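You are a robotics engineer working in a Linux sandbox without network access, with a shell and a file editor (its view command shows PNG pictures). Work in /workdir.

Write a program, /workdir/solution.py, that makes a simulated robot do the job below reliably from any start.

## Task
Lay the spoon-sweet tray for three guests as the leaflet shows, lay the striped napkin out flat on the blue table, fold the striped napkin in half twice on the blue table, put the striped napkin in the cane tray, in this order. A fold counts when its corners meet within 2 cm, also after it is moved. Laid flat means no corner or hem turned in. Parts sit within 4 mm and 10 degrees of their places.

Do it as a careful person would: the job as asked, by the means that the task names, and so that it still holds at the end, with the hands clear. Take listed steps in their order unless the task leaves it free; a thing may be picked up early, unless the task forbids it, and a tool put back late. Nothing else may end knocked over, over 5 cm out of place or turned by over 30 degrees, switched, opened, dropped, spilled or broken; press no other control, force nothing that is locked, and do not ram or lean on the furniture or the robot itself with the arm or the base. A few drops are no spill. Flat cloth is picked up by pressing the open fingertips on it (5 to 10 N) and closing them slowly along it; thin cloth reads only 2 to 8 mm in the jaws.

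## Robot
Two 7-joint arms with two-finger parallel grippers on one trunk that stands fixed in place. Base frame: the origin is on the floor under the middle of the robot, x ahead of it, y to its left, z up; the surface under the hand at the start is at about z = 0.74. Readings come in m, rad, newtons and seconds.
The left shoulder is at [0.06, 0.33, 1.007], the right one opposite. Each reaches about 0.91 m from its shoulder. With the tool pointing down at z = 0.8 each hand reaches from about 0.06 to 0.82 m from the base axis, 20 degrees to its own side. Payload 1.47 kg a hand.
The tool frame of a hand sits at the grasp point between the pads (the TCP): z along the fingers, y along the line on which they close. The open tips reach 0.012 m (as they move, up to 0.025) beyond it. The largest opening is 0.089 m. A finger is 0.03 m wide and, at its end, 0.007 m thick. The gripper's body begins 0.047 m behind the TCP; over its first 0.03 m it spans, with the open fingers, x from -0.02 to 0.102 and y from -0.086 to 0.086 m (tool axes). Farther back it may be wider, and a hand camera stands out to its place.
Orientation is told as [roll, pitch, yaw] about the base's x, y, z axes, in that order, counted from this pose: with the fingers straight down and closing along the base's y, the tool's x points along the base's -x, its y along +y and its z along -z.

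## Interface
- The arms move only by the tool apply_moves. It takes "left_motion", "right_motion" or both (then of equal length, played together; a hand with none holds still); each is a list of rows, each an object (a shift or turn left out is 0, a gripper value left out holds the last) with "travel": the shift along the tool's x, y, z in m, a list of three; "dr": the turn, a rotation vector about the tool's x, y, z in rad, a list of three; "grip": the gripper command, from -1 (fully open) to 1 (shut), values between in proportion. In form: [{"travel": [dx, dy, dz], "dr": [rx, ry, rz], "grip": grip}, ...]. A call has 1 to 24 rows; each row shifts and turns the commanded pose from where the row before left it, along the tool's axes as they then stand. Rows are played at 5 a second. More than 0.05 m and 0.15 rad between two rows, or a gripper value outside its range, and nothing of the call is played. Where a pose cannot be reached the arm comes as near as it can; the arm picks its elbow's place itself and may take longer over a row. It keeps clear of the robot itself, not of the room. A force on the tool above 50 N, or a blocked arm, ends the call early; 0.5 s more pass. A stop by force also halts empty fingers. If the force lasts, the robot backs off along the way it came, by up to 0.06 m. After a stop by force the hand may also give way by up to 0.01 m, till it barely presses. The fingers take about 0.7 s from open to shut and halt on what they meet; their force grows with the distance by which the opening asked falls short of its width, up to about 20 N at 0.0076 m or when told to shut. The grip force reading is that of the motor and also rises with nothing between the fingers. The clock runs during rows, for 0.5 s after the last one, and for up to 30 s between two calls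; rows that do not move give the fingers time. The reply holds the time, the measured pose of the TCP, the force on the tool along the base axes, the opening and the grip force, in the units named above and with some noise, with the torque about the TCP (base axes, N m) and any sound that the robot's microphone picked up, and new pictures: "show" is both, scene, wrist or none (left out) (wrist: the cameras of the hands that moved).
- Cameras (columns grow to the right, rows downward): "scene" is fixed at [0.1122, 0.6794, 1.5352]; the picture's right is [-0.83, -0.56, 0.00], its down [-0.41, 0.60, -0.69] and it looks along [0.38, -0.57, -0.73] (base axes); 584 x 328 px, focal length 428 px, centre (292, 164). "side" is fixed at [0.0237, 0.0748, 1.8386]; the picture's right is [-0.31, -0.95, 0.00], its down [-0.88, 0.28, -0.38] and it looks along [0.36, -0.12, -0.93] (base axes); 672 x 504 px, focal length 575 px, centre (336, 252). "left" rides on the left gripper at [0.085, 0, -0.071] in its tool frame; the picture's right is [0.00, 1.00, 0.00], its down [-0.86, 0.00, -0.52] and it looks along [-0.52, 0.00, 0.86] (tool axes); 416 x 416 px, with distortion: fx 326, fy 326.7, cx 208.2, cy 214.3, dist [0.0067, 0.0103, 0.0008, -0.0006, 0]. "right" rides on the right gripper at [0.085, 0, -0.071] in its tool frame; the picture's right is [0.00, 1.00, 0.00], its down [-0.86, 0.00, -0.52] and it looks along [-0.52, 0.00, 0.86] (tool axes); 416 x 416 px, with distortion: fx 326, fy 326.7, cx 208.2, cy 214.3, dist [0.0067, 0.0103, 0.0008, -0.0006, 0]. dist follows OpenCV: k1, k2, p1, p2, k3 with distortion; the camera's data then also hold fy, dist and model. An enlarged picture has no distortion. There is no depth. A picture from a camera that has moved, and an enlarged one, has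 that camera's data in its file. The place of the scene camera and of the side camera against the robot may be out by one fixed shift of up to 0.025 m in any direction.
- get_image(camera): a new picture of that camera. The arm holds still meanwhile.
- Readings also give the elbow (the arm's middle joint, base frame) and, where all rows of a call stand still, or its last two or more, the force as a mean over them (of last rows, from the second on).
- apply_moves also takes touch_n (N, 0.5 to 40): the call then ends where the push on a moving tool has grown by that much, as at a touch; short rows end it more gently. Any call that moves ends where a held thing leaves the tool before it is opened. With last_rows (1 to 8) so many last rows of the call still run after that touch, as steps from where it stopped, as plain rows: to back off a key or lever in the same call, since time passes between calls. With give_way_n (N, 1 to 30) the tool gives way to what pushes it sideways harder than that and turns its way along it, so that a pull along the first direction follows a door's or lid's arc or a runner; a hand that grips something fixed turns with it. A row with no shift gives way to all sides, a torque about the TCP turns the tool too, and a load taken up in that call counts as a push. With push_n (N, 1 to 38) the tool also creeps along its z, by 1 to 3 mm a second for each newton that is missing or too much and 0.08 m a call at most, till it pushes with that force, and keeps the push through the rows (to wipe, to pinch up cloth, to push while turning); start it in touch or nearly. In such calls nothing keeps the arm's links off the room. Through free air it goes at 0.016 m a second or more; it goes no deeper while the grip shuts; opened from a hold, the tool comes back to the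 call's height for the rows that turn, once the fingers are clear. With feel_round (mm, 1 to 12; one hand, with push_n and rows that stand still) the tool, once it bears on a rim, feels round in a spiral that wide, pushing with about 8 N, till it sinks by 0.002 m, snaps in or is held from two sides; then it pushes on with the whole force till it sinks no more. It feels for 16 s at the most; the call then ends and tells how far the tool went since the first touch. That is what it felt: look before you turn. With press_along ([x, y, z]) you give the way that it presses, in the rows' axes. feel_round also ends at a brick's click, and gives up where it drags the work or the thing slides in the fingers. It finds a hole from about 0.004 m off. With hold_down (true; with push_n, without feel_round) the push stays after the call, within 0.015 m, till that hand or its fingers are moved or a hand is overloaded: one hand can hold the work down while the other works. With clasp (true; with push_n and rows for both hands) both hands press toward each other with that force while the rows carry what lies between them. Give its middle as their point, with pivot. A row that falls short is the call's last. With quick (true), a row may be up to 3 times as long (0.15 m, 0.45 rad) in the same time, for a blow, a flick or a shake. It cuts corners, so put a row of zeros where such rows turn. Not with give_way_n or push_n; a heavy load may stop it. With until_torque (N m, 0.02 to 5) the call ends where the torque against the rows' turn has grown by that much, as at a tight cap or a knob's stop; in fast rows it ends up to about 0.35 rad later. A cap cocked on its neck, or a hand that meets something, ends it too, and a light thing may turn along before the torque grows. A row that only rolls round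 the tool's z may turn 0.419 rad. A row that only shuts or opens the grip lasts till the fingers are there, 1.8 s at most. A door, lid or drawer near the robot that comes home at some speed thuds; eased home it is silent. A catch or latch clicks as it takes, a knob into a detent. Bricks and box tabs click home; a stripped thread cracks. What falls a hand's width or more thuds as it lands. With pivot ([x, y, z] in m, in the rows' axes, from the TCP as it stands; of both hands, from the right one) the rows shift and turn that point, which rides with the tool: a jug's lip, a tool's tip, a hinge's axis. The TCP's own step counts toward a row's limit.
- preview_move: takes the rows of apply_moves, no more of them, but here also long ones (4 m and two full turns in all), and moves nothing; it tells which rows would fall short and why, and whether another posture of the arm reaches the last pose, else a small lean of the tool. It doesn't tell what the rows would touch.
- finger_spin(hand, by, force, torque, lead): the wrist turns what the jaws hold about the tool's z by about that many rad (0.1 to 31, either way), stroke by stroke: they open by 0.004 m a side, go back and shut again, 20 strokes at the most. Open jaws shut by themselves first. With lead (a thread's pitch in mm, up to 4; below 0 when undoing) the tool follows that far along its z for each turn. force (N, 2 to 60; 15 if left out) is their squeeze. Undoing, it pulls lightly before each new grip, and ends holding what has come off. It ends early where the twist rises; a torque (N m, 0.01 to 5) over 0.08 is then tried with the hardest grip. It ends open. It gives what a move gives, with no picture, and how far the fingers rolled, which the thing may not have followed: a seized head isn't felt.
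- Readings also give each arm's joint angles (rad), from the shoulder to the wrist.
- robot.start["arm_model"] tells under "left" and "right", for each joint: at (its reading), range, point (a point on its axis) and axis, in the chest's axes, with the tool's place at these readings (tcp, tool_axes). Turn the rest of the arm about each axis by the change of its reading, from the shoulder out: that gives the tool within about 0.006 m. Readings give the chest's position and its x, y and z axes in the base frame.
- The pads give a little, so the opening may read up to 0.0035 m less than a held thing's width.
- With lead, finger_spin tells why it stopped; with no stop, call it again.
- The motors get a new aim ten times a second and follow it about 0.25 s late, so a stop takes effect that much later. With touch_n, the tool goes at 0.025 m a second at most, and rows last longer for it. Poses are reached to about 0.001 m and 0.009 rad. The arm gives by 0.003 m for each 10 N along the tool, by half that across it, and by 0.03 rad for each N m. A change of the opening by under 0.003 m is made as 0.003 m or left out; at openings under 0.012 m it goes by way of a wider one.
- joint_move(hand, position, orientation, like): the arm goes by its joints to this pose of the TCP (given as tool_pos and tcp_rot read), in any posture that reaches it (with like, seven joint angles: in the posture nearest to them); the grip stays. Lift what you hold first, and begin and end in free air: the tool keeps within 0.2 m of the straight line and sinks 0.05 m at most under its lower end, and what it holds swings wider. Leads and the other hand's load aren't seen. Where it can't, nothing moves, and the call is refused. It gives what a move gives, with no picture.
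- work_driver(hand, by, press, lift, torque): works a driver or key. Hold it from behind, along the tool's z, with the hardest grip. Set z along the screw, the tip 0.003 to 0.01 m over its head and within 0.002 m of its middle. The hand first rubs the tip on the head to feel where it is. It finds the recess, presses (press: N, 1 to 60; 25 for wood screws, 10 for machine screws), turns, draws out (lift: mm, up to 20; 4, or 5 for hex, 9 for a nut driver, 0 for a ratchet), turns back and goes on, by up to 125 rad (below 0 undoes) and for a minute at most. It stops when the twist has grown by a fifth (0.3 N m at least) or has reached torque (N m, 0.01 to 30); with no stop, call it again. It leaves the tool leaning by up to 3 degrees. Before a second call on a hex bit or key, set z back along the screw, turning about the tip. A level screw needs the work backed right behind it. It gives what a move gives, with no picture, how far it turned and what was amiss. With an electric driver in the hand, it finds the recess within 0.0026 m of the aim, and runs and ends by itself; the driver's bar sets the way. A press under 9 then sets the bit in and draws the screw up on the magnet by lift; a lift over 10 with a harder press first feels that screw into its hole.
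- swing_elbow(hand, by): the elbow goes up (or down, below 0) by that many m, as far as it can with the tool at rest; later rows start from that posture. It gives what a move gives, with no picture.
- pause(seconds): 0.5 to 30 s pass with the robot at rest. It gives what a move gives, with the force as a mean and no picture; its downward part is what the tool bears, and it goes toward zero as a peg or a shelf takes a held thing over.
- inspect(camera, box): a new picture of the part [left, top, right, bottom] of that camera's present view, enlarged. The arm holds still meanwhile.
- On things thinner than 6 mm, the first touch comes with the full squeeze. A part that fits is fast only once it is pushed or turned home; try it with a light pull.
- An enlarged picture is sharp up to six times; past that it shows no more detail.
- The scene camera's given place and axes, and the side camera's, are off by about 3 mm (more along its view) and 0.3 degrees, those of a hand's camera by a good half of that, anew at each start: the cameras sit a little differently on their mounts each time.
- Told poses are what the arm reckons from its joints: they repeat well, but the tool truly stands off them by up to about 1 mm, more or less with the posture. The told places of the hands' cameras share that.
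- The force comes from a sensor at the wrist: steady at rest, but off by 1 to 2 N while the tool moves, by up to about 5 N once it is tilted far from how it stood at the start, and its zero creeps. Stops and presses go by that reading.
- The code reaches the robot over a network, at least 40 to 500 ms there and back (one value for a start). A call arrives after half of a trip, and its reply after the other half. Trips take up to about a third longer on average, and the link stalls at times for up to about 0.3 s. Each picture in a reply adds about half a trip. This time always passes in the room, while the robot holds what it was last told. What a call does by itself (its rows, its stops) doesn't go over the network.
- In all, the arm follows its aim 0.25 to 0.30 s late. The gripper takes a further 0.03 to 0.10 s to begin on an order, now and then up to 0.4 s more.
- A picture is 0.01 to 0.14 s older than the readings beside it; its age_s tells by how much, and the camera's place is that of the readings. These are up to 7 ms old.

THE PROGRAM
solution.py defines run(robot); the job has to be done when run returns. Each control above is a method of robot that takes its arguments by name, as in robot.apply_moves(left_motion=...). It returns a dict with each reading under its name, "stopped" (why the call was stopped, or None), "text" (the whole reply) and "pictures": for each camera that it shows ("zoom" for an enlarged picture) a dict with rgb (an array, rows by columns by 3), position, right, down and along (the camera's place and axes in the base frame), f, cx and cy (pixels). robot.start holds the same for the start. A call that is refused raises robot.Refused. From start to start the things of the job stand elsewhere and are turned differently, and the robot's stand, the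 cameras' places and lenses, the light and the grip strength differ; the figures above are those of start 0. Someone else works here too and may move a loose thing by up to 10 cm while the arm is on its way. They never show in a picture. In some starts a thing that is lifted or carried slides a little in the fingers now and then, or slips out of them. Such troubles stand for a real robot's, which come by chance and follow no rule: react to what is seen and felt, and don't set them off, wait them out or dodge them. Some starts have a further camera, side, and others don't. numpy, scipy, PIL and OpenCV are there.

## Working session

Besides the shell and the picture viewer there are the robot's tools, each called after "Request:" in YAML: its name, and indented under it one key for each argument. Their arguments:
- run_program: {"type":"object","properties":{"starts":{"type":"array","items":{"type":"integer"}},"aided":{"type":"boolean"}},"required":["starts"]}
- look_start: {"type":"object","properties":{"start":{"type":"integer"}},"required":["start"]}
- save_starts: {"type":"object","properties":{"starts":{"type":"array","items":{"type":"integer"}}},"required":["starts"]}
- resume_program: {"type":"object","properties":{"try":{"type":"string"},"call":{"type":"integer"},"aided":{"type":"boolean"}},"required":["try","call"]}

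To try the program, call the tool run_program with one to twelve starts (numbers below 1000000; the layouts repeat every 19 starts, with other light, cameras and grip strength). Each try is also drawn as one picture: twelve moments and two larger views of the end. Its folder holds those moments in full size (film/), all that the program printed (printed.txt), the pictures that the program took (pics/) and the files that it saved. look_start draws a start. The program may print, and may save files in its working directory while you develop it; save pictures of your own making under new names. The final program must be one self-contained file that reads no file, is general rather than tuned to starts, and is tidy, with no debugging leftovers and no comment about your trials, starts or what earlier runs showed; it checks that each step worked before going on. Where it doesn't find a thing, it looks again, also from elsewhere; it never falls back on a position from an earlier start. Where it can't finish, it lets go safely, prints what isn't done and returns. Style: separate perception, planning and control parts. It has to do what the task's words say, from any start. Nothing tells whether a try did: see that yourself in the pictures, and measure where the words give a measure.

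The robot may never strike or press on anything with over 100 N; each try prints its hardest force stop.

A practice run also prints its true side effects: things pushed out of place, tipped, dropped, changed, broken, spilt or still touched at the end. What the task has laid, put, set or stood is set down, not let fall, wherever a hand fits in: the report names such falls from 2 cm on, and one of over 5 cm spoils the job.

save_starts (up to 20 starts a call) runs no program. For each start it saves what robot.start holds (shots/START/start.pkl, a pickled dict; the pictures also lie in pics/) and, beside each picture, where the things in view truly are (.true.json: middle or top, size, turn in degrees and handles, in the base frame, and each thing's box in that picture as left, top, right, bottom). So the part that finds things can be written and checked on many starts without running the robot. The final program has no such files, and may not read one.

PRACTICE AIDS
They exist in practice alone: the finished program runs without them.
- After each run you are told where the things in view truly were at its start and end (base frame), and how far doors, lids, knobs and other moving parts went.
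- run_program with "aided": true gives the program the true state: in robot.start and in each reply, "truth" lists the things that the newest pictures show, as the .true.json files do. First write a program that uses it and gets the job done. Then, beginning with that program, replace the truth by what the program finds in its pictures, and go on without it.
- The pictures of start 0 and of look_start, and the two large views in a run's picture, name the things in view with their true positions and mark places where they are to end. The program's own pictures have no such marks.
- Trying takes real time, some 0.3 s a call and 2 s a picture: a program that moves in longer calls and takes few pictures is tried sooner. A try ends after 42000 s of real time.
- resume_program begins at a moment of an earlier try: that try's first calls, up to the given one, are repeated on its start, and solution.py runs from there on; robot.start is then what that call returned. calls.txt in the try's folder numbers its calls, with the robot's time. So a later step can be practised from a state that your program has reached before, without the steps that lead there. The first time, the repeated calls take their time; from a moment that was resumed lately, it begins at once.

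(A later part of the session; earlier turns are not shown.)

```bash
cd /workdir; cat dev/p1_geometry.py dev/p3_planning.py dev/p4_control.py
```

```text
"""Lays the spoon-sweet tray, then spreads, folds and stows the striped napkin."""
import copy
import itertools
from dataclasses import dataclass, field, replace

import cv2
import numpy as np
from scipy import ndimage, optimize
from scipy.spatial.transform import Rotation

# ======================================================================================
# Geometry
# ======================================================================================

TABLE_Z = 0.74
HANDS = ("left", "right")
SIDE = {"left": 1, "right": -1}
SHOULDER = {"left": np.array([0.06, 0.33, 1.007]), "right": np.array([0.06, -0.33, 1.007])}
TOOL_DOWN = np.diag([-1.0, 1.0, -1.0])
CAMERA_AT = np.array([0.085, 0.0, -0.071])
CAMERA_PITCH = 0.543
MAX_OPENING = 0.0887
UP = np.array([0.0, 0.0, 1.0])


class Trouble(Exception):
    """A step that cannot be completed."""


def wrap(angle, period=2 * np.pi):
    return (angle + period / 2) % period - period / 2


def unit(v):
    v = np.asarray(v, float)
    return v / max(np.linalg.norm(v), 1e-12)


def heading(angle):
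    return np.array([np.cos(angle), np.sin(angle)])


def bearing(v):
    return float(np.arctan2(v[1], v[0]))


def turn2(angle):
    c, s = np.cos(angle), np.sin(angle)
    return np.array([[c, -s], [s, c]])


def dist(a, b):
    return float(np.linalg.norm(np.asarray(a, float) - np.asarray(b, float)))


def patch(xs, ys):
    return np.array(list(itertools.product(np.atleast_1d(xs), np.atleast_1d(ys))))


def lifted(xy, height):
    """Table points raised to a height over the table top."""
    xy = np.asarray(xy, float)[..., :2]
    z = np.broadcast_to(TABLE_Z + np.asarray(height, float), xy.shape[:-1])
    return np.concatenate([xy, z[..., None]], -1)


def rotation(vector):
    return cv2.Rodrigues(np.asarray(vector, float))[0]


class Pose:
    """A tool pose: place, turn about the vertical, and the way the fingers lean from straight down."""

    def __init__(self, p, yaw=0.0, lean=(0.0, 0.0)):
        self.p, self.yaw, self.lean = np.array(p, float), float(yaw), np.array(lean, float)
        self.R = rotation([self.lean[1], -self.lean[0], 0.0]) @ rotation([0.0, 0.0, self.yaw]) @ TOOL_DOWN

    @staticmethod
    def from_axes(p, R, near_yaw):
        z = R[:, 2]
        lean = unit(z[:2]) * np.arctan2(np.hypot(z[0], z[1]), -z[2])
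        upright = rotation([lean[1], -lean[0], 0.0]).T @ R @ TOOL_DOWN
        return Pose(p, near_yaw + wrap(bearing(upright[:, 0]) - near_yaw), lean)

    @property
    def xy(self):
        return self.p[:2]

    @property
    def height(self):
        return self.p[2] - TABLE_Z

    def at(self, p):
        return Pose(p, self.yaw, self.lean)

    def moved(self, xy=(0.0, 0.0), up=0.0):
        return self.at(self.p + [xy[0], xy[1], up])

    def at_height(self, height):
        return self.at(lifted(self.p, height))

    def mix(self, other, t):
        return Pose(self.p + (other.p - self.p) * t, self.yaw + (other.yaw - self.yaw) * t,
                    self.lean + (other.lean - self.lean) * t)


def arm_links(hand, pose):
    """With the elbow up: the wrist's place from the shoulder, and the ways of the forearm and of the link after it."""
    z = pose.R[:, 2]
    flange = pose.p - 0.247 * z - SHOULDER[hand]
    out = unit([flange[0], flange[1], 0.0])
    link = unit(out - (out @ z) * z)
    for _ in range(4):
        wrist = flange - 0.076 * link
        span = np.linalg.norm(wrist)
        ahead = wrist / span
        upward = unit(UP - ahead[2] * ahead)
        dip = np.arccos(np.clip((0.3512 ** 2 + span ** 2 - 0.2977 ** 2) / (2 * 0.3512 * span), -1, 1)) + 0.2225
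        forearm = np.cos(dip) * ahead - np.sin(dip) * upward
        link = unit(forearm - (forearm @ z) * z)
    return wrist, forearm, link


def arm_posture(hand, pose):
    """The distance from shoulder to wrist, the wrist's bend, and the tool's turn on the wrist."""
    wrist, forearm, link = arm_links(hand, pose)
    bend = np.arccos(np.clip(forearm @ pose.R[:, 2], -1, 1)) * np.sign(link[:2] @ wrist[:2])
    turn = np.arctan2(link @ -pose.R[:, 1], link @ -pose.R[:, 0]) % (2 * np.pi)
    return np.linalg.norm(wrist), bend, turn


def arms_apart(poses):
    """The room between the two arms, from the shoulders to the hands' cameras."""
    points, radii = [], np.array([0.115, 0.1, 0.09] + [0.055] * 7 + [0.05, 0.045, 0.025])
    for hand in HANDS:
        pose, (wrist, forearm, _) = poses[hand], arm_links(hand, poses[hand])
        points.append(np.vstack([SHOULDER[hand] + np.outer((0.0, 0.33, 0.66), wrist - 0.28 * forearm),
                                 SHOULDER[hand] + wrist - np.outer((0.28, 0.21, 0.14, 0.07, 0.0), forearm),
                                 pose.p - np.outer((0.247, 0.18, 0.12, 0.07), pose.R[:, 2]), pose.p + pose.R @ CAMERA_AT]))
    return (np.linalg.norm(points[0][:, None] - points[1], axis=-1) - radii[:, None] - radii).min()


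def reach_margin(hand, pose):
    """Positive where the arm takes the pose with room to spare; roughly in metres."""
    span, bend, turn = arm_posture(hand, pose)
    return min(0.638 - span, span - 0.165, 0.1 * (bend - 0.2), 0.1 * (np.pi - 0.35 - abs(turn - np.pi)))


def wound(hand, pose):
    """The same pose, with its yaw counted on the branch that the wrist's last joint can follow."""
    ahead = bearing(pose.p - 0.2 * pose.R[:, 2] - SHOULDER[hand])
    near = ahead + arm_posture(hand, pose)[2]
    return Pose(pose.p, near + wrap(pose.yaw - near), pose.lean)


def viewing_pose(target, distance, yaw, slant, row=0.0):
    """The tool pose whose camera sees a point from that distance, `slant` off the vertical toward `yaw`,
    `row` rad above the picture's middle."""
    pose = Pose([0, 0, 0], yaw, heading(yaw) * (slant + row - CAMERA_PITCH))
    sight = np.append(heading(yaw) * np.sin(slant), -np.cos(slant))
    return pose.at(np.asarray(target, float) - distance * sight - pose.R @ CAMERA_AT)


def tip_length(opening):
    """How far the fingertips reach beyond the TCP."""
    return float(np.interp(opening, [0.0, 0.02, 0.04, 0.05, 0.062, 0.075, MAX_OPENING],
                           [0.0248, 0.025, 0.024, 0.0228, 0.0208, 0.0175, 0.012]))


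# ======================================================================================
# Planning
# ======================================================================================

PARKED = {"left": Pose([0.25, 0.62, 1.10], 4.1), "right": Pose([0.25, -0.62, 1.10], 2.2)}
SURVEY_SPOTS = {"left": [(0.38, 0.32), (0.38, 0.08), (0.62, 0.08), (0.84, 0.14), (0.62, 0.32), (0.62, 0.55), (0.38, 0.55)],
                "right": [(0.38, -0.45), (0.62, -0.45), (0.62, -0.18), (0.38, -0.18)]}
TILTS = (0.0, -0.2, 0.2, -0.4, 0.4, -0.55)
TILT_COST = 5.0


@dataclass
class Grip:
    """How a kind is held: its width, the room left on each side before and after, and how high the fingertips are."""
    width: float
    room_before: float
    room_after: float
    tips_at: float

    def opening(self, room):
        return self.width + 2 * room

    def holds(self, opening):
        return abs(opening - self.width + 0.0015) < 0.004


GRIPS = {"jar": Grip(0.049, 0.008, 0.004, 0.032), "glass": Grip(0.0475, 0.008, 0.004, 0.047),
         "dish": Grip(0.058, 0.007, 0.003, 0.018), "fork": Grip(0.0105, 0.01, 0.007, 0.072)}


def hand_points(opening):
    """Points on the outside of fingers, gripper, camera and wrist, in the tool's frame."""
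    tip = tip_length(opening)
    points = [(x, side * min(opening / 2 + out, 0.086), tip - back) for side in (-1, 1) for x in (-0.015, 0, 0.015)
              for out, back in ((0, 0), (0.007, 0), (0.013, 0.01), (0.013, 0.025), (0.014, 0.04),
                                (0.022, 0.052), (0.034, 0.064), (0.048, 0.078))]
    points += [(x, y, -0.047) for x in (-0.022, 0, 0.022) for y in np.linspace(-0.05, 0.05, 5)]
    points += [(x, y, z) for x, z in ((-0.046, -0.07), (0.068, -0.06), (0.09, -0.052), (0.103, -0.075))
               for y in (-0.018, 0, 0.018)]
    points += [(*(0.055 * heading(angle)), z) for angle in np.arange(8) * np.pi / 4 for z in (-0.11, -0.17, -0.24)]
    return np.array(points)


def clearance(poses, body, solids):
    """For each pose, the least distance from points that ride with the tool to the solids."""
    points = np.array([pose.p + body @ pose.R.T for pose in poses])
    least = np.full(len(poses), 1.0)
    for solid in solids:
        if solid.gap(np.array([pose.xy for pose in poses])).min() > 0.2:
            continue
        gap, over = solid.gap(points), points[..., 2] - TABLE_Z - solid.lift - solid.kind.height
        apart = np.hypot(np.maximum(gap, 0), np.maximum(over, 0)) + np.minimum(np.maximum(gap, over), 0)
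        least = np.minimum(least, apart.min(1))
    return least


def apart_from(solids, thing):
    """The solids without the thing itself, what it stands on, and the forks in its row."""
    return [solid for solid in solids if solid.gap(thing.xy) > (0.05 if solid.kind is thing.kind is FORK else 0)]


def room_alone(hand, pose):
    """The margin of a pose that one hand takes while the other is parked."""
    margin = reach_margin(hand, pose)
    return min(margin, arms_apart({**PARKED, hand: pose})) if margin > 0 and SIDE[hand] * pose.p[1] < 0 else margin


def grasp_pose(thing, yaw, tilt):
    grip = GRIPS[thing.kind.name]
    rise = (tip_length(grip.width) if abs(tilt) < 0.3 or grip.tips_at < 0.02 else 0.018) * np.cos(tilt)
    rise += 0.015 * abs(np.sin(tilt)) * (grip.tips_at < 0.02)
    return Pose(lifted(thing.xy, thing.lift + grip.tips_at + rise), yaw, heading(yaw) * tilt)


def best_grasp(hand, thing, tilt, room, solids):
    """The cheapest way to have the open jaws around a thing, and its cost."""
    yaws = thing.yaw + np.arange(0, 2 * np.pi, np.pi if thing.kind is FORK else np.pi / 36)
    poses = [grasp_pose(thing, yaw, tilt) for yaw in yaws]
    reach = np.array([min(room_alone(hand, pose), room_alone(hand, pose.moved(up=0.11))) for pose in poses])
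    clear = clearance(poses, hand_points(GRIPS[thing.kind.name].opening(room)), apart_from(solids, thing))
    twist = np.array([abs(arm_posture(hand, pose)[2] - np.pi) for pose in poses])
    in_row = [solid.xy - thing.xy for solid in solids if solid.kind is thing.kind is FORK and dist(solid.xy, thing.xy) < 0.06]
    hidden = np.array([any(offset @ heading(yaw) < -0.01 for offset in in_row) for yaw in yaws])
    cost = (2e4 * np.maximum(0.015 - clear, 0) ** 2 + 50 * (clear < 0.001) + 40 * np.maximum(0.03 - reach, 0)
            + 1000 * (reach < 0) + 0.1 * twist + TILT_COST * abs(tilt) + 2 * hidden)
    return poses[cost.argmin()], cost.min()


@dataclass
class Transfer:
    hand: str
    tilt: float
    pick: Pose
    place: Pose
    cost: float


def plan_transfer(part, goal, solids, hands=HANDS):
    """Chooses the hand, its tilt, and how it stands at a part and at the part's goal."""
    grip, plans = GRIPS[part.kind.name], []
    for tilt in TILTS:
        if plans and min(plan.cost for plan in plans) < 2 * TILT_COST * abs(tilt):
            continue
        for hand in hands:
            pick, pick_cost = best_grasp(hand, part, tilt, grip.room_before, solids)
            place, place_cost = best_grasp(hand, goal, tilt, grip.room_after, apart_from(solids, part))
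            plans.append(Transfer(hand, tilt, pick, place, pick_cost + place_cost + 0.3 * (hand == "right")))
    return min(plans, key=lambda plan: plan.cost)


def plan_route(hand, start, goal, body, solids, margin=0.02):
    """Poses that lead up, across and down, no higher than the things in between ask for."""
    goal = wound(hand, goal)
    count = int(max(dist(start.xy, goal.xy) / 0.02, abs(goal.yaw - start.yaw) / 0.2)) + 2
    line = [start.mix(goal, t) for t in np.linspace(0, 1, count)]
    nearest = min(0.26, *(dist(pose.xy, SHOULDER[hand][:2]) for pose in (start, goal)))
    for i, pose in enumerate(line):
        out = pose.xy - SHOULDER[hand][:2]
        line[i] = pose.moved(unit(out) * max(nearest - np.linalg.norm(out), 0))
    height = min(start.height, goal.height)
    while height < 0.36 and clearance([pose.at_height(height) for pose in line], body, solids).min() < margin:
        height += 0.01
    first, last = max(start.height, height), max(goal.height, height)
    across = [line[i].at_height(first + (last - first) * i / (count - 1)) for i in (*range(0, count - 1, 6), count - 1)]
    return across + [goal]


def bare_spot(near, radius, scene):
    """The nearest place on the table with nothing within a radius."""
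    spots = near + patch(*[np.arange(-0.4, 0.4, 0.01)] * 2)
    room = np.min([-scene.table.gap(spots), np.linalg.norm(spots - scene.napkin, axis=1) - 0.14,
                   *(solid.gap(spots) for solid in scene.solids())], 0)
    return spots[(np.linalg.norm(spots - near, axis=1) + 100 * np.maximum(radius - room, 0)).argmin()]


def survey_pose(hand, spot, slant):
    out = spot - SHOULDER[hand][:2]
    return viewing_pose(lifted(spot, 0), 0.47, bearing(out) + np.pi, slant - 2 * max(np.linalg.norm(out) - 0.62, 0), 0.08)


def calibration_poses(hand, tray, solids):
    """Upright poses over the tray, at two heights and turned both ways."""
    out = tray.xy - SHOULDER[hand][:2]
    for radius, low in itertools.product(np.arange(np.clip(np.linalg.norm(out), 0.31, 0.68), 0.3, -0.01), (0.11, 0.15, 0.19)):
        spot = SHOULDER[hand][:2] + unit(out) * radius
        poses = [Pose(lifted(spot, low + rise), bearing(out) + turn * np.pi)
                 for turn, rise in ((0.5, 0.13), (0.5, 0.0), (1.0, 0.0), (1.5, 0.0), (1.5, 0.13))]
        if (min(reach_margin(hand, pose) for pose in poses) > 0.01
                and clearance(poses, hand_points(MAX_OPENING), solids).min() > 0.015):
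            break
    return poses


# ======================================================================================
# Control
# ======================================================================================

ROW_TIME = 0.2
ROWS_PER_CALL = 24
ROW_TURN = 0.14
STILL = {"travel": [0.0, 0.0, 0.0]}


def grip_command(opening):
    return float(np.clip(1 - 2 * opening / MAX_OPENING, -1, 1))


def row_between(a, b):
    return {"travel": (a.R.T @ (b.p - a.p)).tolist(), "dr": Rotation.from_matrix(a.R.T @ b.R).as_rotvec().tolist()}


class Arms:
    """Moves the hands along straight stretches and keeps the newest readings."""

    def __init__(self, robot):
        self.robot = robot
        self.readings = robot.start

    def pose(self, hand):
        p = np.array(self.readings[hand + "_tool_pos"])
        R = Rotation.from_euler("xyz", self.readings[hand + "_tcp_rot"]).as_matrix() @ TOOL_DOWN
        last_joint = self.readings[hand + "_joint angles"][6] * (1 if hand == "left" else -1)
        return Pose.from_axes(p, R, bearing(p - 0.2 * R[:, 2] - SHOULDER[hand]) + np.pi + last_joint)

    def opening(self, hand):
        return self.readings[hand + "_width"]

    def squeeze(self, hand):
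        return self.readings[hand + "_grip_force"]

    def force(self, hand):
        return np.array(self.readings[hand + "_ft_force"])

    def play(self, rows, **options):
        """Plays rows and tells how the call ended: done, touch, lost, short or blocked."""
        self.readings = self.robot.apply_moves(**{hand + "_motion": r for hand, r in rows.items()}, **options)
        stopped = self.readings["stopped"]
        if stopped:
            return "touch" if "as was asked" in stopped else "lost" if "held" in stopped else "blocked"
        return "short" if "out of reach" in self.readings["text"] else "done"

    def rows(self, ways, speed, opening=None):
        """Rows of equal number that take each hand through its poses."""
        tracks = {hand: [self.pose(hand)] for hand in ways}
        for goals in zip(*ways.values()):
            goals = {hand: wound(hand, goal) for hand, goal in zip(ways, goals)}
            steps = 1
            for hand, b in goals.items():
                a = tracks[hand][-1]
                steps = max(steps, dist(a.p, b.p) / (speed * ROW_TIME),
                            (abs(b.yaw - a.yaw) + dist(a.lean, b.lean)) / ROW_TURN)
            steps = int(np.ceil(steps))
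            for hand, b in goals.items():
                a = tracks[hand][-1]
                tracks[hand] += [a.mix(b, (i + 1) / steps) for i in range(steps)]
        grip = {} if opening is None else {"grip": grip_command(opening)}
        return {hand: [dict(row_between(a, b), **grip) for a, b in zip(track, track[1:])] for hand, track in tracks.items()}

    def follow(self, ways, speed=0.22, opening=None, **options):
        rows = self.rows(ways, speed, opening)
        count = len(next(iter(rows.values())))
        for first in range(0, count, ROWS_PER_CALL):
            outcome = self.play({hand: r[first:first + ROWS_PER_CALL] for hand, r in rows.items()}, **options)
            if outcome != "done":
                return outcome
        return "done"

    def go(self, hand, *poses, **options):
        return self.follow({hand: poses}, **options)

    def settle(self, hand, pose, point=(0.0, 0.0, 0.0), tolerance=0.0004):
        """Takes out what the joints' friction leaves of a move, judged at a point that rides with the tool."""
        for _ in range(4):
            now = self.pose(hand)
            off = pose.p + pose.R @ point - now.p - now.R @ point
            if np.linalg.norm(off * [1, 1, 0.3]) < tolerance:
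                break
            self.go(hand, now.at(now.p + off))

    def set_opening(self, hands, opening, rows=2, **options):
        """Opens or shuts the jaws evenly over a number of rows."""
        ramps = {hand: np.linspace(grip_command(self.opening(hand)), grip_command(opening), rows + 1)[1:]
                 for hand in hands}
        return self.play({hand: [{"grip": float(g)} for g in ramp] for hand, ramp in ramps.items()}, **options)

    def rest(self, seconds=0.5):
        self.readings = self.robot.pause(seconds=seconds)

    def raise_elbow(self, hand):
        """Swings the elbow back over the line from shoulder to hand if it has drifted aside."""
        pose = self.pose(hand)
        ahead = unit((pose.p - 0.247 * pose.R[:, 2] - SHOULDER[hand])[:2])
        elbow = np.array(self.readings[hand + "_elbow"]) - SHOULDER[hand]
        if abs(ahead[0] * elbow[1] - ahead[1] * elbow[0]) > 0.06:
            try:
                self.readings = self.robot.swing_elbow(hand=hand, by=0.15)
            except self.robot.Refused:
                pass

    def unwind(self, hand):
        """Where the shoulder has wound up, brings it back with the hand staying where it is, high in free air."""
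        joints, pose = list(self.readings[hand + "_joint angles"]), self.pose(hand)
        if abs(joints[2]) > 0.6:
            joints[:3] = -SIDE[hand] * bearing(arm_links(hand, pose)[0]), 0.0, 0.0
            joints[4] = 0.0
            try:
                self.readings = self.robot.joint_move(hand=hand, position=self.readings[hand + "_tool_pos"],
                                                      orientation=self.readings[hand + "_tcp_rot"], like=joints)
            except self.robot.Refused:
                pass
            note('UNWIND', hand, self.readings[hand + "_joint angles"])

    def picture(self, hand):
        return self.robot.get_image(camera=hand)["pictures"][hand]


class Setback(Exception):
    """An attempt that failed in a way that another one may mend."""


def persist(complaint, step, *arguments, attempts=6):
    """Repeats a step after each setback, and gives up with the complaint in the end."""
    for _ in range(attempts):
        try:
            return step(*arguments)
        except Setback as setback:
            note('SETBACK', setback)
            reason = setback
    raise Trouble(f"{complaint}: {reason}")


class Bench:
    """The arms, their cameras and the scene: looking, and getting about."""

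    def __init__(self, robot):
        self.arms, self.scene = Arms(robot), Scene()
        self.mounts = {hand: np.zeros(6) for hand in HANDS}
        self.tints = {hand: TABLE_TINT for hand in HANDS}
        self.calibrated = set()

    def look(self, hand):
        arms = self.arms
        view = View(arms.picture(hand), hand, arms.pose(hand), arms.opening(hand), self.mounts[hand], self.tints[hand])
        self.tints[hand] = view.tint
        return view

    def travel(self, hand, goal, opening=None, load=np.zeros((0, 3)), solids=None):
        """Takes a hand, with the points of its load, over whatever stands in between."""
        start = self.arms.pose(hand)
        body = np.vstack([hand_points(self.arms.opening(hand) if opening is None else opening), load])
        route = plan_route(hand, start, goal, body, self.scene.solids() if solids is None else solids)
        if opening is not None and route[0].height > start.height + 0.005:
            self.arms.go(hand, route[0])
        outcome = self.arms.go(hand, *route, opening=opening)
        if outcome == "short":
            self.arms.raise_elbow(hand)
            outcome = self.arms.go(hand, *route[-2:])
        return outcome

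    def park(self, hand):
        if dist(self.arms.pose(hand).p, PARKED[hand].p) > 0.02:
            self.travel(hand, PARKED[hand])
        self.arms.unwind(hand)

    def take_turn(self, hand):
        """Clears the table for one hand."""
        self.park(HANDS[hand == "left"])

    def survey(self):
        """Looks the whole table over with both hands, from other places again while something is missing."""
        arms = self.arms
        arms.follow({hand: [arms.pose(hand).at_height(0.36)] for hand in HANDS})
        arms.follow({hand: [survey_pose(hand, SURVEY_SPOTS[hand][0], 0.1)] for hand in HANDS}, opening=MAX_OPENING)
        for shift, slant in ((0.0, 0.1), (0.06, -0.1)):
            views = []
            for hand in HANDS:
                arms.raise_elbow(hand)
                for spot in SURVEY_SPOTS[hand]:
                    arms.go(hand, survey_pose(hand, np.add(spot, shift), slant))
                    views.append(self.look(hand))
                arms.go(hand, PARKED[hand])
            if self.scene.survey(views):
                break
        note('survey', [(t.kind.name, t.xy, round(t.yaw, 2), round(getattr(t, 'match', 0), 2)) for t in self.scene.standing()])
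        return views

    def calibrate(self, hand, tray):
        """Finds how a hand's camera truly sits, from views of a tray with the tool turned on the spot."""
        if hand in self.calibrated:
            return
        views = []
        for pose in calibration_poses(hand, tray, self.scene.solids()):
            self.travel(hand, pose, MAX_OPENING)
            view, before = self.look(hand), tray.xy
            if self.scene.refresh(view, tray):
                views = (views if dist(before, tray.xy) < 0.009 else []) + [view.without(self.scene.upright())]
        if len(views) >= 3:
            found = fit(views, tray, (0.008, 0.004, 0.002, 0.002), mount=self.mounts[hand])
            tray.xy, tray.yaw = found.xy, found.yaw
            self.calibrated.add(hand)
            note('mount', hand, self.mounts[hand] * 1000, found.score)
```

```bash
cd /workdir; cat dev/xr.py; echo ------; cat dev/xw.py; echo -----; cat dev/debug.py dev/p9_run.py
```

```text
import os, pickle
NAME = '221'; SPOT = None
VS = [(0.06, 10, 0.012, 0.016, 0.06, 0.0, 0.05, 8), (0.06, 10, 0.012, 0.016, 0.06, 0.02, 0.045, 5)]
DEEP = dict(left=0, right=0)
def restore(robot, name):
    B = Bench(robot); B.arms.rest(); f = '/workdir/dev/state_%s.pk' % name
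    if os.path.exists(f):
        st = pickle.load(open(f, 'rb')); B.scene.napkin = st.pop('napkin')
        for k, v in st.items():
            kind = {'table': None, 'tray': TRAY, 'block': BLOCK, 'basket': BASKET, 'leaflet': LEAFLET}[k]
            setattr(B.scene, k, Thing(kind or Kind('table', v[2], 0, 0), v[0], v[1]))
    else:
        B.survey(); pickle.dump(dict({k: (t.xy, t.yaw, t.kind.half) for k in ('table', 'tray', 'block', 'basket', 'leaflet') for t in [getattr(B.scene, k)]}, napkin=B.scene.napkin), open(f, 'wb'))
    return B
def _truth(self, tag):
    r = self.arms.robot; A = self.arms
    tips = np.array([A.pose(h).p + TIP_LENGTH * A.pose(h).R[:, 2] for h in HANDS])
    r.get_image(camera='right')
    t = [t for t in r.truth or [] if t['name'] == 'striped napkin']
    note('STAGE', tag, r.n, str(dict(tips=np.round(tips, 4).tolist(), C=t[0]['own_corners'] if t else None, w=[A.opening(h) for h in HANDS])))

SPLAY = [0.0]
def _pose(self, hand, turn):
    p = Pose([0, 0, 0], self.yaw + turn, self.tilt * heading(self.yaw) - SIDE[hand] * SPLAY[0] * heading(self.yaw + np.pi / 2))
    return p.at(lifted(self.end(hand), self.height - DEEP[hand]) - TIP_LENGTH * p.R[:, 2])
Line.pose = _pose
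def _start(self, hand):
    p = self.pinches[hand]; pose = Pose([0, 0, 0], bearing(p.closing) + np.pi / 2, -SIDE[hand] * SPLAY[0] * heading(self.up[0].yaw + np.pi / 2))
    return pose.at(lifted(p.xy, 0) - TIP_LENGTH * pose.R[:, 2])
Carry.start_pose = _start
def _wrench(A, h):
    R = A.pose(h).R; f, t = A.force(h), np.array(A.readings[h + '_ft_torque']); t = t - np.cross(0.021 * R[:, 2], f)
    return np.concatenate([f @ R, t @ R])
def run(robot):
    V = ticket(); robot.tag = 'cloth'
    B = restore(robot, NAME); F = NapkinFolder(B); S = B.scene; A = B.arms
    F.site = plan_site(S.table, [s for s in S.solids() if s is not S.basket]); note('TRAY DONE')
    cloth = F.view(); w, push, d_open, d_spine, splay, lift, w2, push2 = VS[V]; style = Style(w, push); note('VARIANT', VS[V])
    C = np.array([t for t in robot.truth if t['name'] == 'striped napkin'][0]['own_corners'])[:, :2].mean(0)
    carry = plan_fold(cloth, style, F.site, S.table, S.solids()); SPLAY[0] = splay
    first = carry.up[0]; side = heading(first.yaw + np.pi / 2); op = np.sign((C - first.middle) @ side)
    first = replace(first, middle=first.middle - op * side * (d_open - d_spine) / 2, span=first.span + 0.008 - d_open - d_spine)
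    carry.pinches = {h: replace(p, xy=first.end(h)) for h, p in carry.pinches.items()}
    L = carry.down[0].height - 0.014; top = L + 0.028
    carry.down = [replace(l, span=first.span - 0.002) for l in carry.down]; carry.down[0].height = top
    carry.up = [replace(first, height=top), replace(carry.down[0], height=top)]
    note('FOLD', carry.up[0], carry.down[-1], carry.margin)
    sp, oh = ('right', 'left') if op > 0 else ('left', 'right')
    def shut(hand, w, push):
        ramp = list(np.linspace(w, 0.014, int((w - 0.014) / 0.006) + 1)[1:]) + [0.0]
        A.play({hand: [STILL] * 3 * bool(push) + [dict(STILL, grip=grip_command(o)) for o in ramp]}, **(dict(push_n=push) if push else {}))
        if push and A.squeeze(hand) < 15: A.play({hand: [dict(STILL, grip=1.0)] * 2}, push_n=2)
    def snap(tag):
        robot.get_image(camera=oh); note('SNAP', tag, robot.n)
    F.come_over(None, {hand: carry.start_pose(hand) for hand in HANDS}, w)
    A.go(oh, A.pose(oh).at_height(0.075), opening=0.07)
    F.touch_down(sp); shut(sp, w, push)
    note('PINCH', *['%s%.1f' % (hand[0], 1000 * A.opening(hand)) for hand in HANDS], carry.margin, style)
    _truth(F, 'P'); snap('P')
    if lift: A.go(sp, A.pose(sp).moved(up=lift), speed=0.04); _truth(F, 'T'); snap('T')
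    C = np.array([t for t in robot.truth if t['name'] == 'striped napkin'][0]['own_corners'])[:, :2].mean(0)
    ahead = heading(first.yaw); goal = carry.start_pose(oh); goal = goal.moved(ahead * ((C - goal.xy) @ ahead)); note('SHIFT', goal.xy - carry.start_pose(oh).xy)
    A.go(oh, goal.at_height(0.06), opening=w2); A.go(oh, goal.at_height(0.042)); F.touch_down(oh); snap('D')
    shut(oh, w2, push2); _truth(F, 'C'); note('CLAMP', A.opening(oh), A.squeeze(oh))
    def zoom(): robot.inspect(camera=oh, box=[170, 130, 416, 376]); note('SNAP zoom', robot.n)
    F.trace(carry, carry.up, 0.12); _truth(F, 'H')
    F.trace(carry, carry.down, 0.12); _truth(F, 'std'); zoom()
    F.release(carry); F.view()
------

import random
def _lay(self, cloth, face, hems):
    best = None
    for hem in hems:
        if abs(wrap(hem.yaw - self.site.yaw)) < 2.1:
            tip = lambda h: Tip(hem.end(h), None, 0, 0)
            c = plan_spreading(cloth, tip('left'), tip('right'), PLAIN, self.site, self.scene.solids(), face)
            if best is None or min(c.margin, 0.005) > min(best.margin, 0.005): best = c
    carry = best
    if carry is None or carry.margin < -0.002: return self.spread(cloth)
    note('FLIP' if face < 0 else 'RELAY', carry.down[-1], carry.margin)
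    self.pinch_up(cloth, carry)
    self.trace(carry, carry.up, 0.18)
    span = self.stretch(carry)
    self.trace(carry, [replace(line, span=span) for line in carry.down])
    for p in carry.pinches.values(): p.shift = face * p.shift
    self.undo_pinches(carry)
    self.scene.napkin = self.site.xy; self.wiped = []; self.last_share = 0.5
    self.last_held = [carry.down[-1].end(hand) for hand in HANDS]
def _closeups(self, cloth):
    for k, xy in enumerate(cloth.frame()):
        poses = [viewing_pose(lifted(xy, 0), 0.26, bearing(cloth.centre - xy) + t, 0.6, 0.0) for t in (0, 0.3, -0.3, 0.6, -0.6)]
        pose = max(poses, key=lambda p: min(room_alone('right', p), clearance([p], hand_points(MAX_OPENING), self.scene.solids())[0] - 0.01, 0.01))
        if room_alone('right', pose) > 0:
            self.bench.travel('right', pose, MAX_OPENING); self.bench.look('right'); note('CLOSE', self.arms.robot.n, *xy)
def run(robot):
    random.seed(ticket())
    B = Bench(robot); B.survey(); note('TRAY DONE', robot.n); robot.tag = 'cloth'
    F = NapkinFolder(B); folds = 0; tries = {}
    try:
        F.make_room()
        while _time.time() - _T0 < 55 * 60:
            cloth = F.view()
            C = np.array([t for t in robot.truth if t['name'] == 'striped napkin'][0]['own_corners'])
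            try:
                if folds == 1 and cloth.lies_folded(1) and random.random() < 0.6:
                    F.fold(cloth, 1); folds = 2; continue
                folds = 0
                Fr = cloth.frame() if cloth.share > 0.9 else np.zeros((4, 2)); sides = np.linalg.norm(Fr - np.roll(Fr, 1, 0), axis=1)
                if sides.min() > 0.26 and sides.max() < 0.295 and cloth.flaw().depth < 0.032:
                    if not F.wiped: tries = {}; _closeups(F, cloth)
                    todo = []
                    for i, p in enumerate(C):
                        f = Fr[np.linalg.norm(Fr - p[:2], axis=1).argmin()]
                        if dist(f, p[:2]) > 0.008 or p[2] > 0.7455 or any(w.depth > 0.0075 and dist(w.xy, f) < 0.04 for w in cloth.flaws()):
                            todo.append((i, Flaw(f, unit(f - Fr.mean(0)), dist(f, p[:2]))))
                    todo += [(4, w) for w in cloth.flaws() if w.depth > 0.008 and np.linalg.norm(Fr - w.xy, axis=1).min() >= 0.04]
                    for i, flaw in todo:
                        if tries.get(i, 0) < 3:
                            OPT.update(gap=random.choice((0.001, 0.0017, 0.0026)), wipe=random.choice((5, 10)))
                            w = plan_wipe(flaw, B.scene.solids())
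                            if w.margin > 0:
                                tries[i] = tries.get(i, 0) + 1
                                note('OPT', 'wipe=%d/%g' % (OPT['wipe'], 1000 * OPT['gap']), 'corner=%d' % i); F.wipe(cloth, flaw, w); break
                            note('NOWIPE', flaw, w.margin)
                    else:
                        if cloth.flaw().depth < 0.0085: F.fold(cloth, 0); folds = 1
                        else: _lay(F, cloth, -1, sorted(hems_of(cloth), key=lambda h: dist(h.middle, cloth.flaw().xy) * random.choice((1, -1))))
                else:
                    F.spread(cloth)
            except Setback as s: note('SETBACK', s)
    except Trouble as t: note('TROUBLE', t)
    for hand in HANDS: B.park(hand)
-----

# ---- debug wrapper (not in the final program)
import pickle as _pk, time as _time, builtins as _bi, traceback as _tb
_log = open('log.txt', 'w'); _T0 = _time.time()
def note(*a):
    if a and a[0] == 'HANG':
        if OPT.get('watch'):
            r = a[1]; A = Arms(r); A.readings = r.last; m = (A.pose('left').p + A.pose('right').p) / 2 - [0, 0, 0.14]; p = _SPY[0].start0
            d = m - p['position']; u = p['cx'] + p['f'] * (d @ p['right']) / (d @ p['along']); v = p['cy'] + p['f'] * (d @ p['down']) / (d @ p['along'])
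            try: r.inspect(camera='scene', box=[int(max(u - 85, 0)), int(max(v - 85, 0)), int(min(u + 85, 584)), int(min(v + 85, 328))]); note('SNAP hang', r.n)
            except Exception as e: note(e)
        return
    if a and a[0] == 'CLOTH':
        c = a[1]; t = [t for t in _SPY[0].truth or [] if t['name'] == 'striped napkin']; C = np.array(t[0]['own_corners']) if t else None
        return note('SNAP view', a[2], 'share %.2f' % c.share, 'box', np.round(2000 * np.sort(c.box().kind.half)).astype(int), 'd', round(1000 * c.flaw().depth),
                    *(['T', t[0]['lies_open'], [round(dist(C[i], C[j]) * 1000) for i, j in ((0, 1), (1, 2), (2, 3), (3, 0), (0, 2), (1, 3))], 'z', np.round((C[:, 2] - .74) * 1000).astype(int)] if t else []))
    with np.printoptions(precision=4, suppress=True, linewidth=200):
        _bi.print(*[round(x, 4) if isinstance(x, float) else x for x in a], file=_log); _log.flush()
Pose.__repr__ = lambda s: 'P(%.4f %.4f h%.4f y%.2f l%.2f,%.2f)' % (s.p[0], s.p[1], s.p[2]-TABLE_Z, s.yaw, *s.lean)
class Spy:
    def __init__(s, robot):
        s._r = robot; s.start = robot.start; s.Refused = robot.Refused; s.n = 0; s.last = robot.start; s.truth = robot.start.get('truth'); s.tag = ''; s.start0 = robot.start.get('pictures', {}).get('scene')
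    def __getattr__(s, name):
        f = getattr(s._r, name)
        def call(**kw):
            rep = f(**kw); s.n += 1
            import sys
            fr = sys._getframe(1); chain = []
            while fr and len(chain) < 9: chain.append(fr.f_code.co_name); fr = fr.f_back
            chain = [c for c in chain if c not in ('play', 'follow', 'go', 'picture', 'run', '_run', '<module>', '_run_code', '_run_module_as_main','<listcomp>','<genexpr>')][:3]
            if 'time_s' in rep:
                s.last = rep; A = Arms(s); A.readings = rep
                hs = [h for h in HANDS if h + '_motion' in kw or kw.get('hand') == h] or (list(HANDS) if name == 'pause' else [])
                ex = [l[:30]+'..'+l[-80:] if 'reach' in l else l[:75] for l in rep['text'].split('\n') if not l.startswith(('time_s','left_','right_','chest','left joints','right joints','stops so'))]
                ex = ['touch' if 'force on the tool changed' in e else e for e in ex]
                note('  #%d t%.0f/%.0f %s' % (s.n, rep['time_s'], _time.time()-_T0, '<'.join(chain)), *['%s %r F%s w%.4f g%.0f' % (h[0].upper(), A.pose(h), str(rep[h+'_ft_force']).replace(' ',''), rep[h+'_width'], rep[h+'_grip_force']) for h in hs], *ex)
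            for k, p in rep.get('pictures', {}).items():
                s.truth = rep.get('truth')
                _pk.dump(dict(p, truth=rep.get('truth'), camera=kw.get('camera'), box=kw.get('box'), readings={a: b for a, b in s.last.items() if a.startswith(('left_', 'right_', 'time'))}, chain=chain), open('c%03d.pkl' % s.n, 'wb'))
                nap = [t for t in rep.get('truth') or [] if t['name'] == 'striped napkin']
                note('  #%d pic %s %s' % (s.n, kw.get('camera'), '<'.join(chain)), *([str(nap[0]['own_corners']).replace(' ',''), nap[0]['lies_open']] if nap and s.tag == 'cloth' else []))
            return rep
        return call
_refresh = Scene.refresh
def _spy_refresh(self, view, thing, held=(), **kw):
    masked = view.without([o for o in (*self.upright(), *held) if o is not thing]); before = (thing.xy, thing.yaw)
    r = _refresh(self, view, thing, held, **kw)
    n = _SPY[0].n; _pk.dump(dict(n=n, kind=thing.kind.name, before=before, after=(thing.xy, thing.yaw), lift=thing.lift, clear=np.packbits(masked.clear), eye=view.eye, axes=view.axes, ok=r), open('f%03d_%s.pk' % (n, thing.kind.name[-4:]), 'wb'))
    return r
Scene.refresh = _spy_refresh
_align = Scene.align_tray
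def _spy_align(self, view, landmark, held):
    masked = view.without([*self.upright(), held]); b = self.tray.xy; r = _align(self, view, landmark, held); n = _SPY[0].n
    _pk.dump(dict(n=n, kind=landmark.kind.name, radius=landmark.kind.radius, before=(landmark.xy, landmark.yaw), after=(landmark.xy + self.tray.xy - b, landmark.yaw), lift=0, clear=np.packbits(masked.clear), eye=view.eye, axes=view.axes, ok=r), open('f%03d_align.pk' % n, 'wb'))
    return r
Scene.align_tray = _spy_align
_SPY = []
_run = run
def run(robot):
    try:
        _SPY.append(Spy(robot)); return _run(_SPY[0])
    except Exception:
        note(_tb.format_exc()); raise

Tip.__repr__ = lambda s: 'Tip(%.3f %.3f t%.1f l%.2f)' % (*s.xy, s.turn, s.likeness)
Line.__repr__ = lambda s: 'Line(%.3f %.3f y%.2f s%.3f h%.3f)' % (*s.middle, s.yaw, s.span, s.height)
def ticket():
    import os
    for i in range(100):
        try: os.close(os.open('/workdir/dev/tickets/%d' % i, os.O_CREAT | os.O_EXCL)); return i
        except FileExistsError: pass
def save(name, *things):
    _pk.dump(things, open(name, 'wb'))


def run(robot):
    bench = Bench(robot)
    try:
        bench.survey()
        TrayLayer(bench).lay()
        NapkinFolder(bench).tidy_away()
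    except Trouble as trouble:
        print("Not done:", trouble)
    for hand in HANDS:
        bench.park(hand)
```

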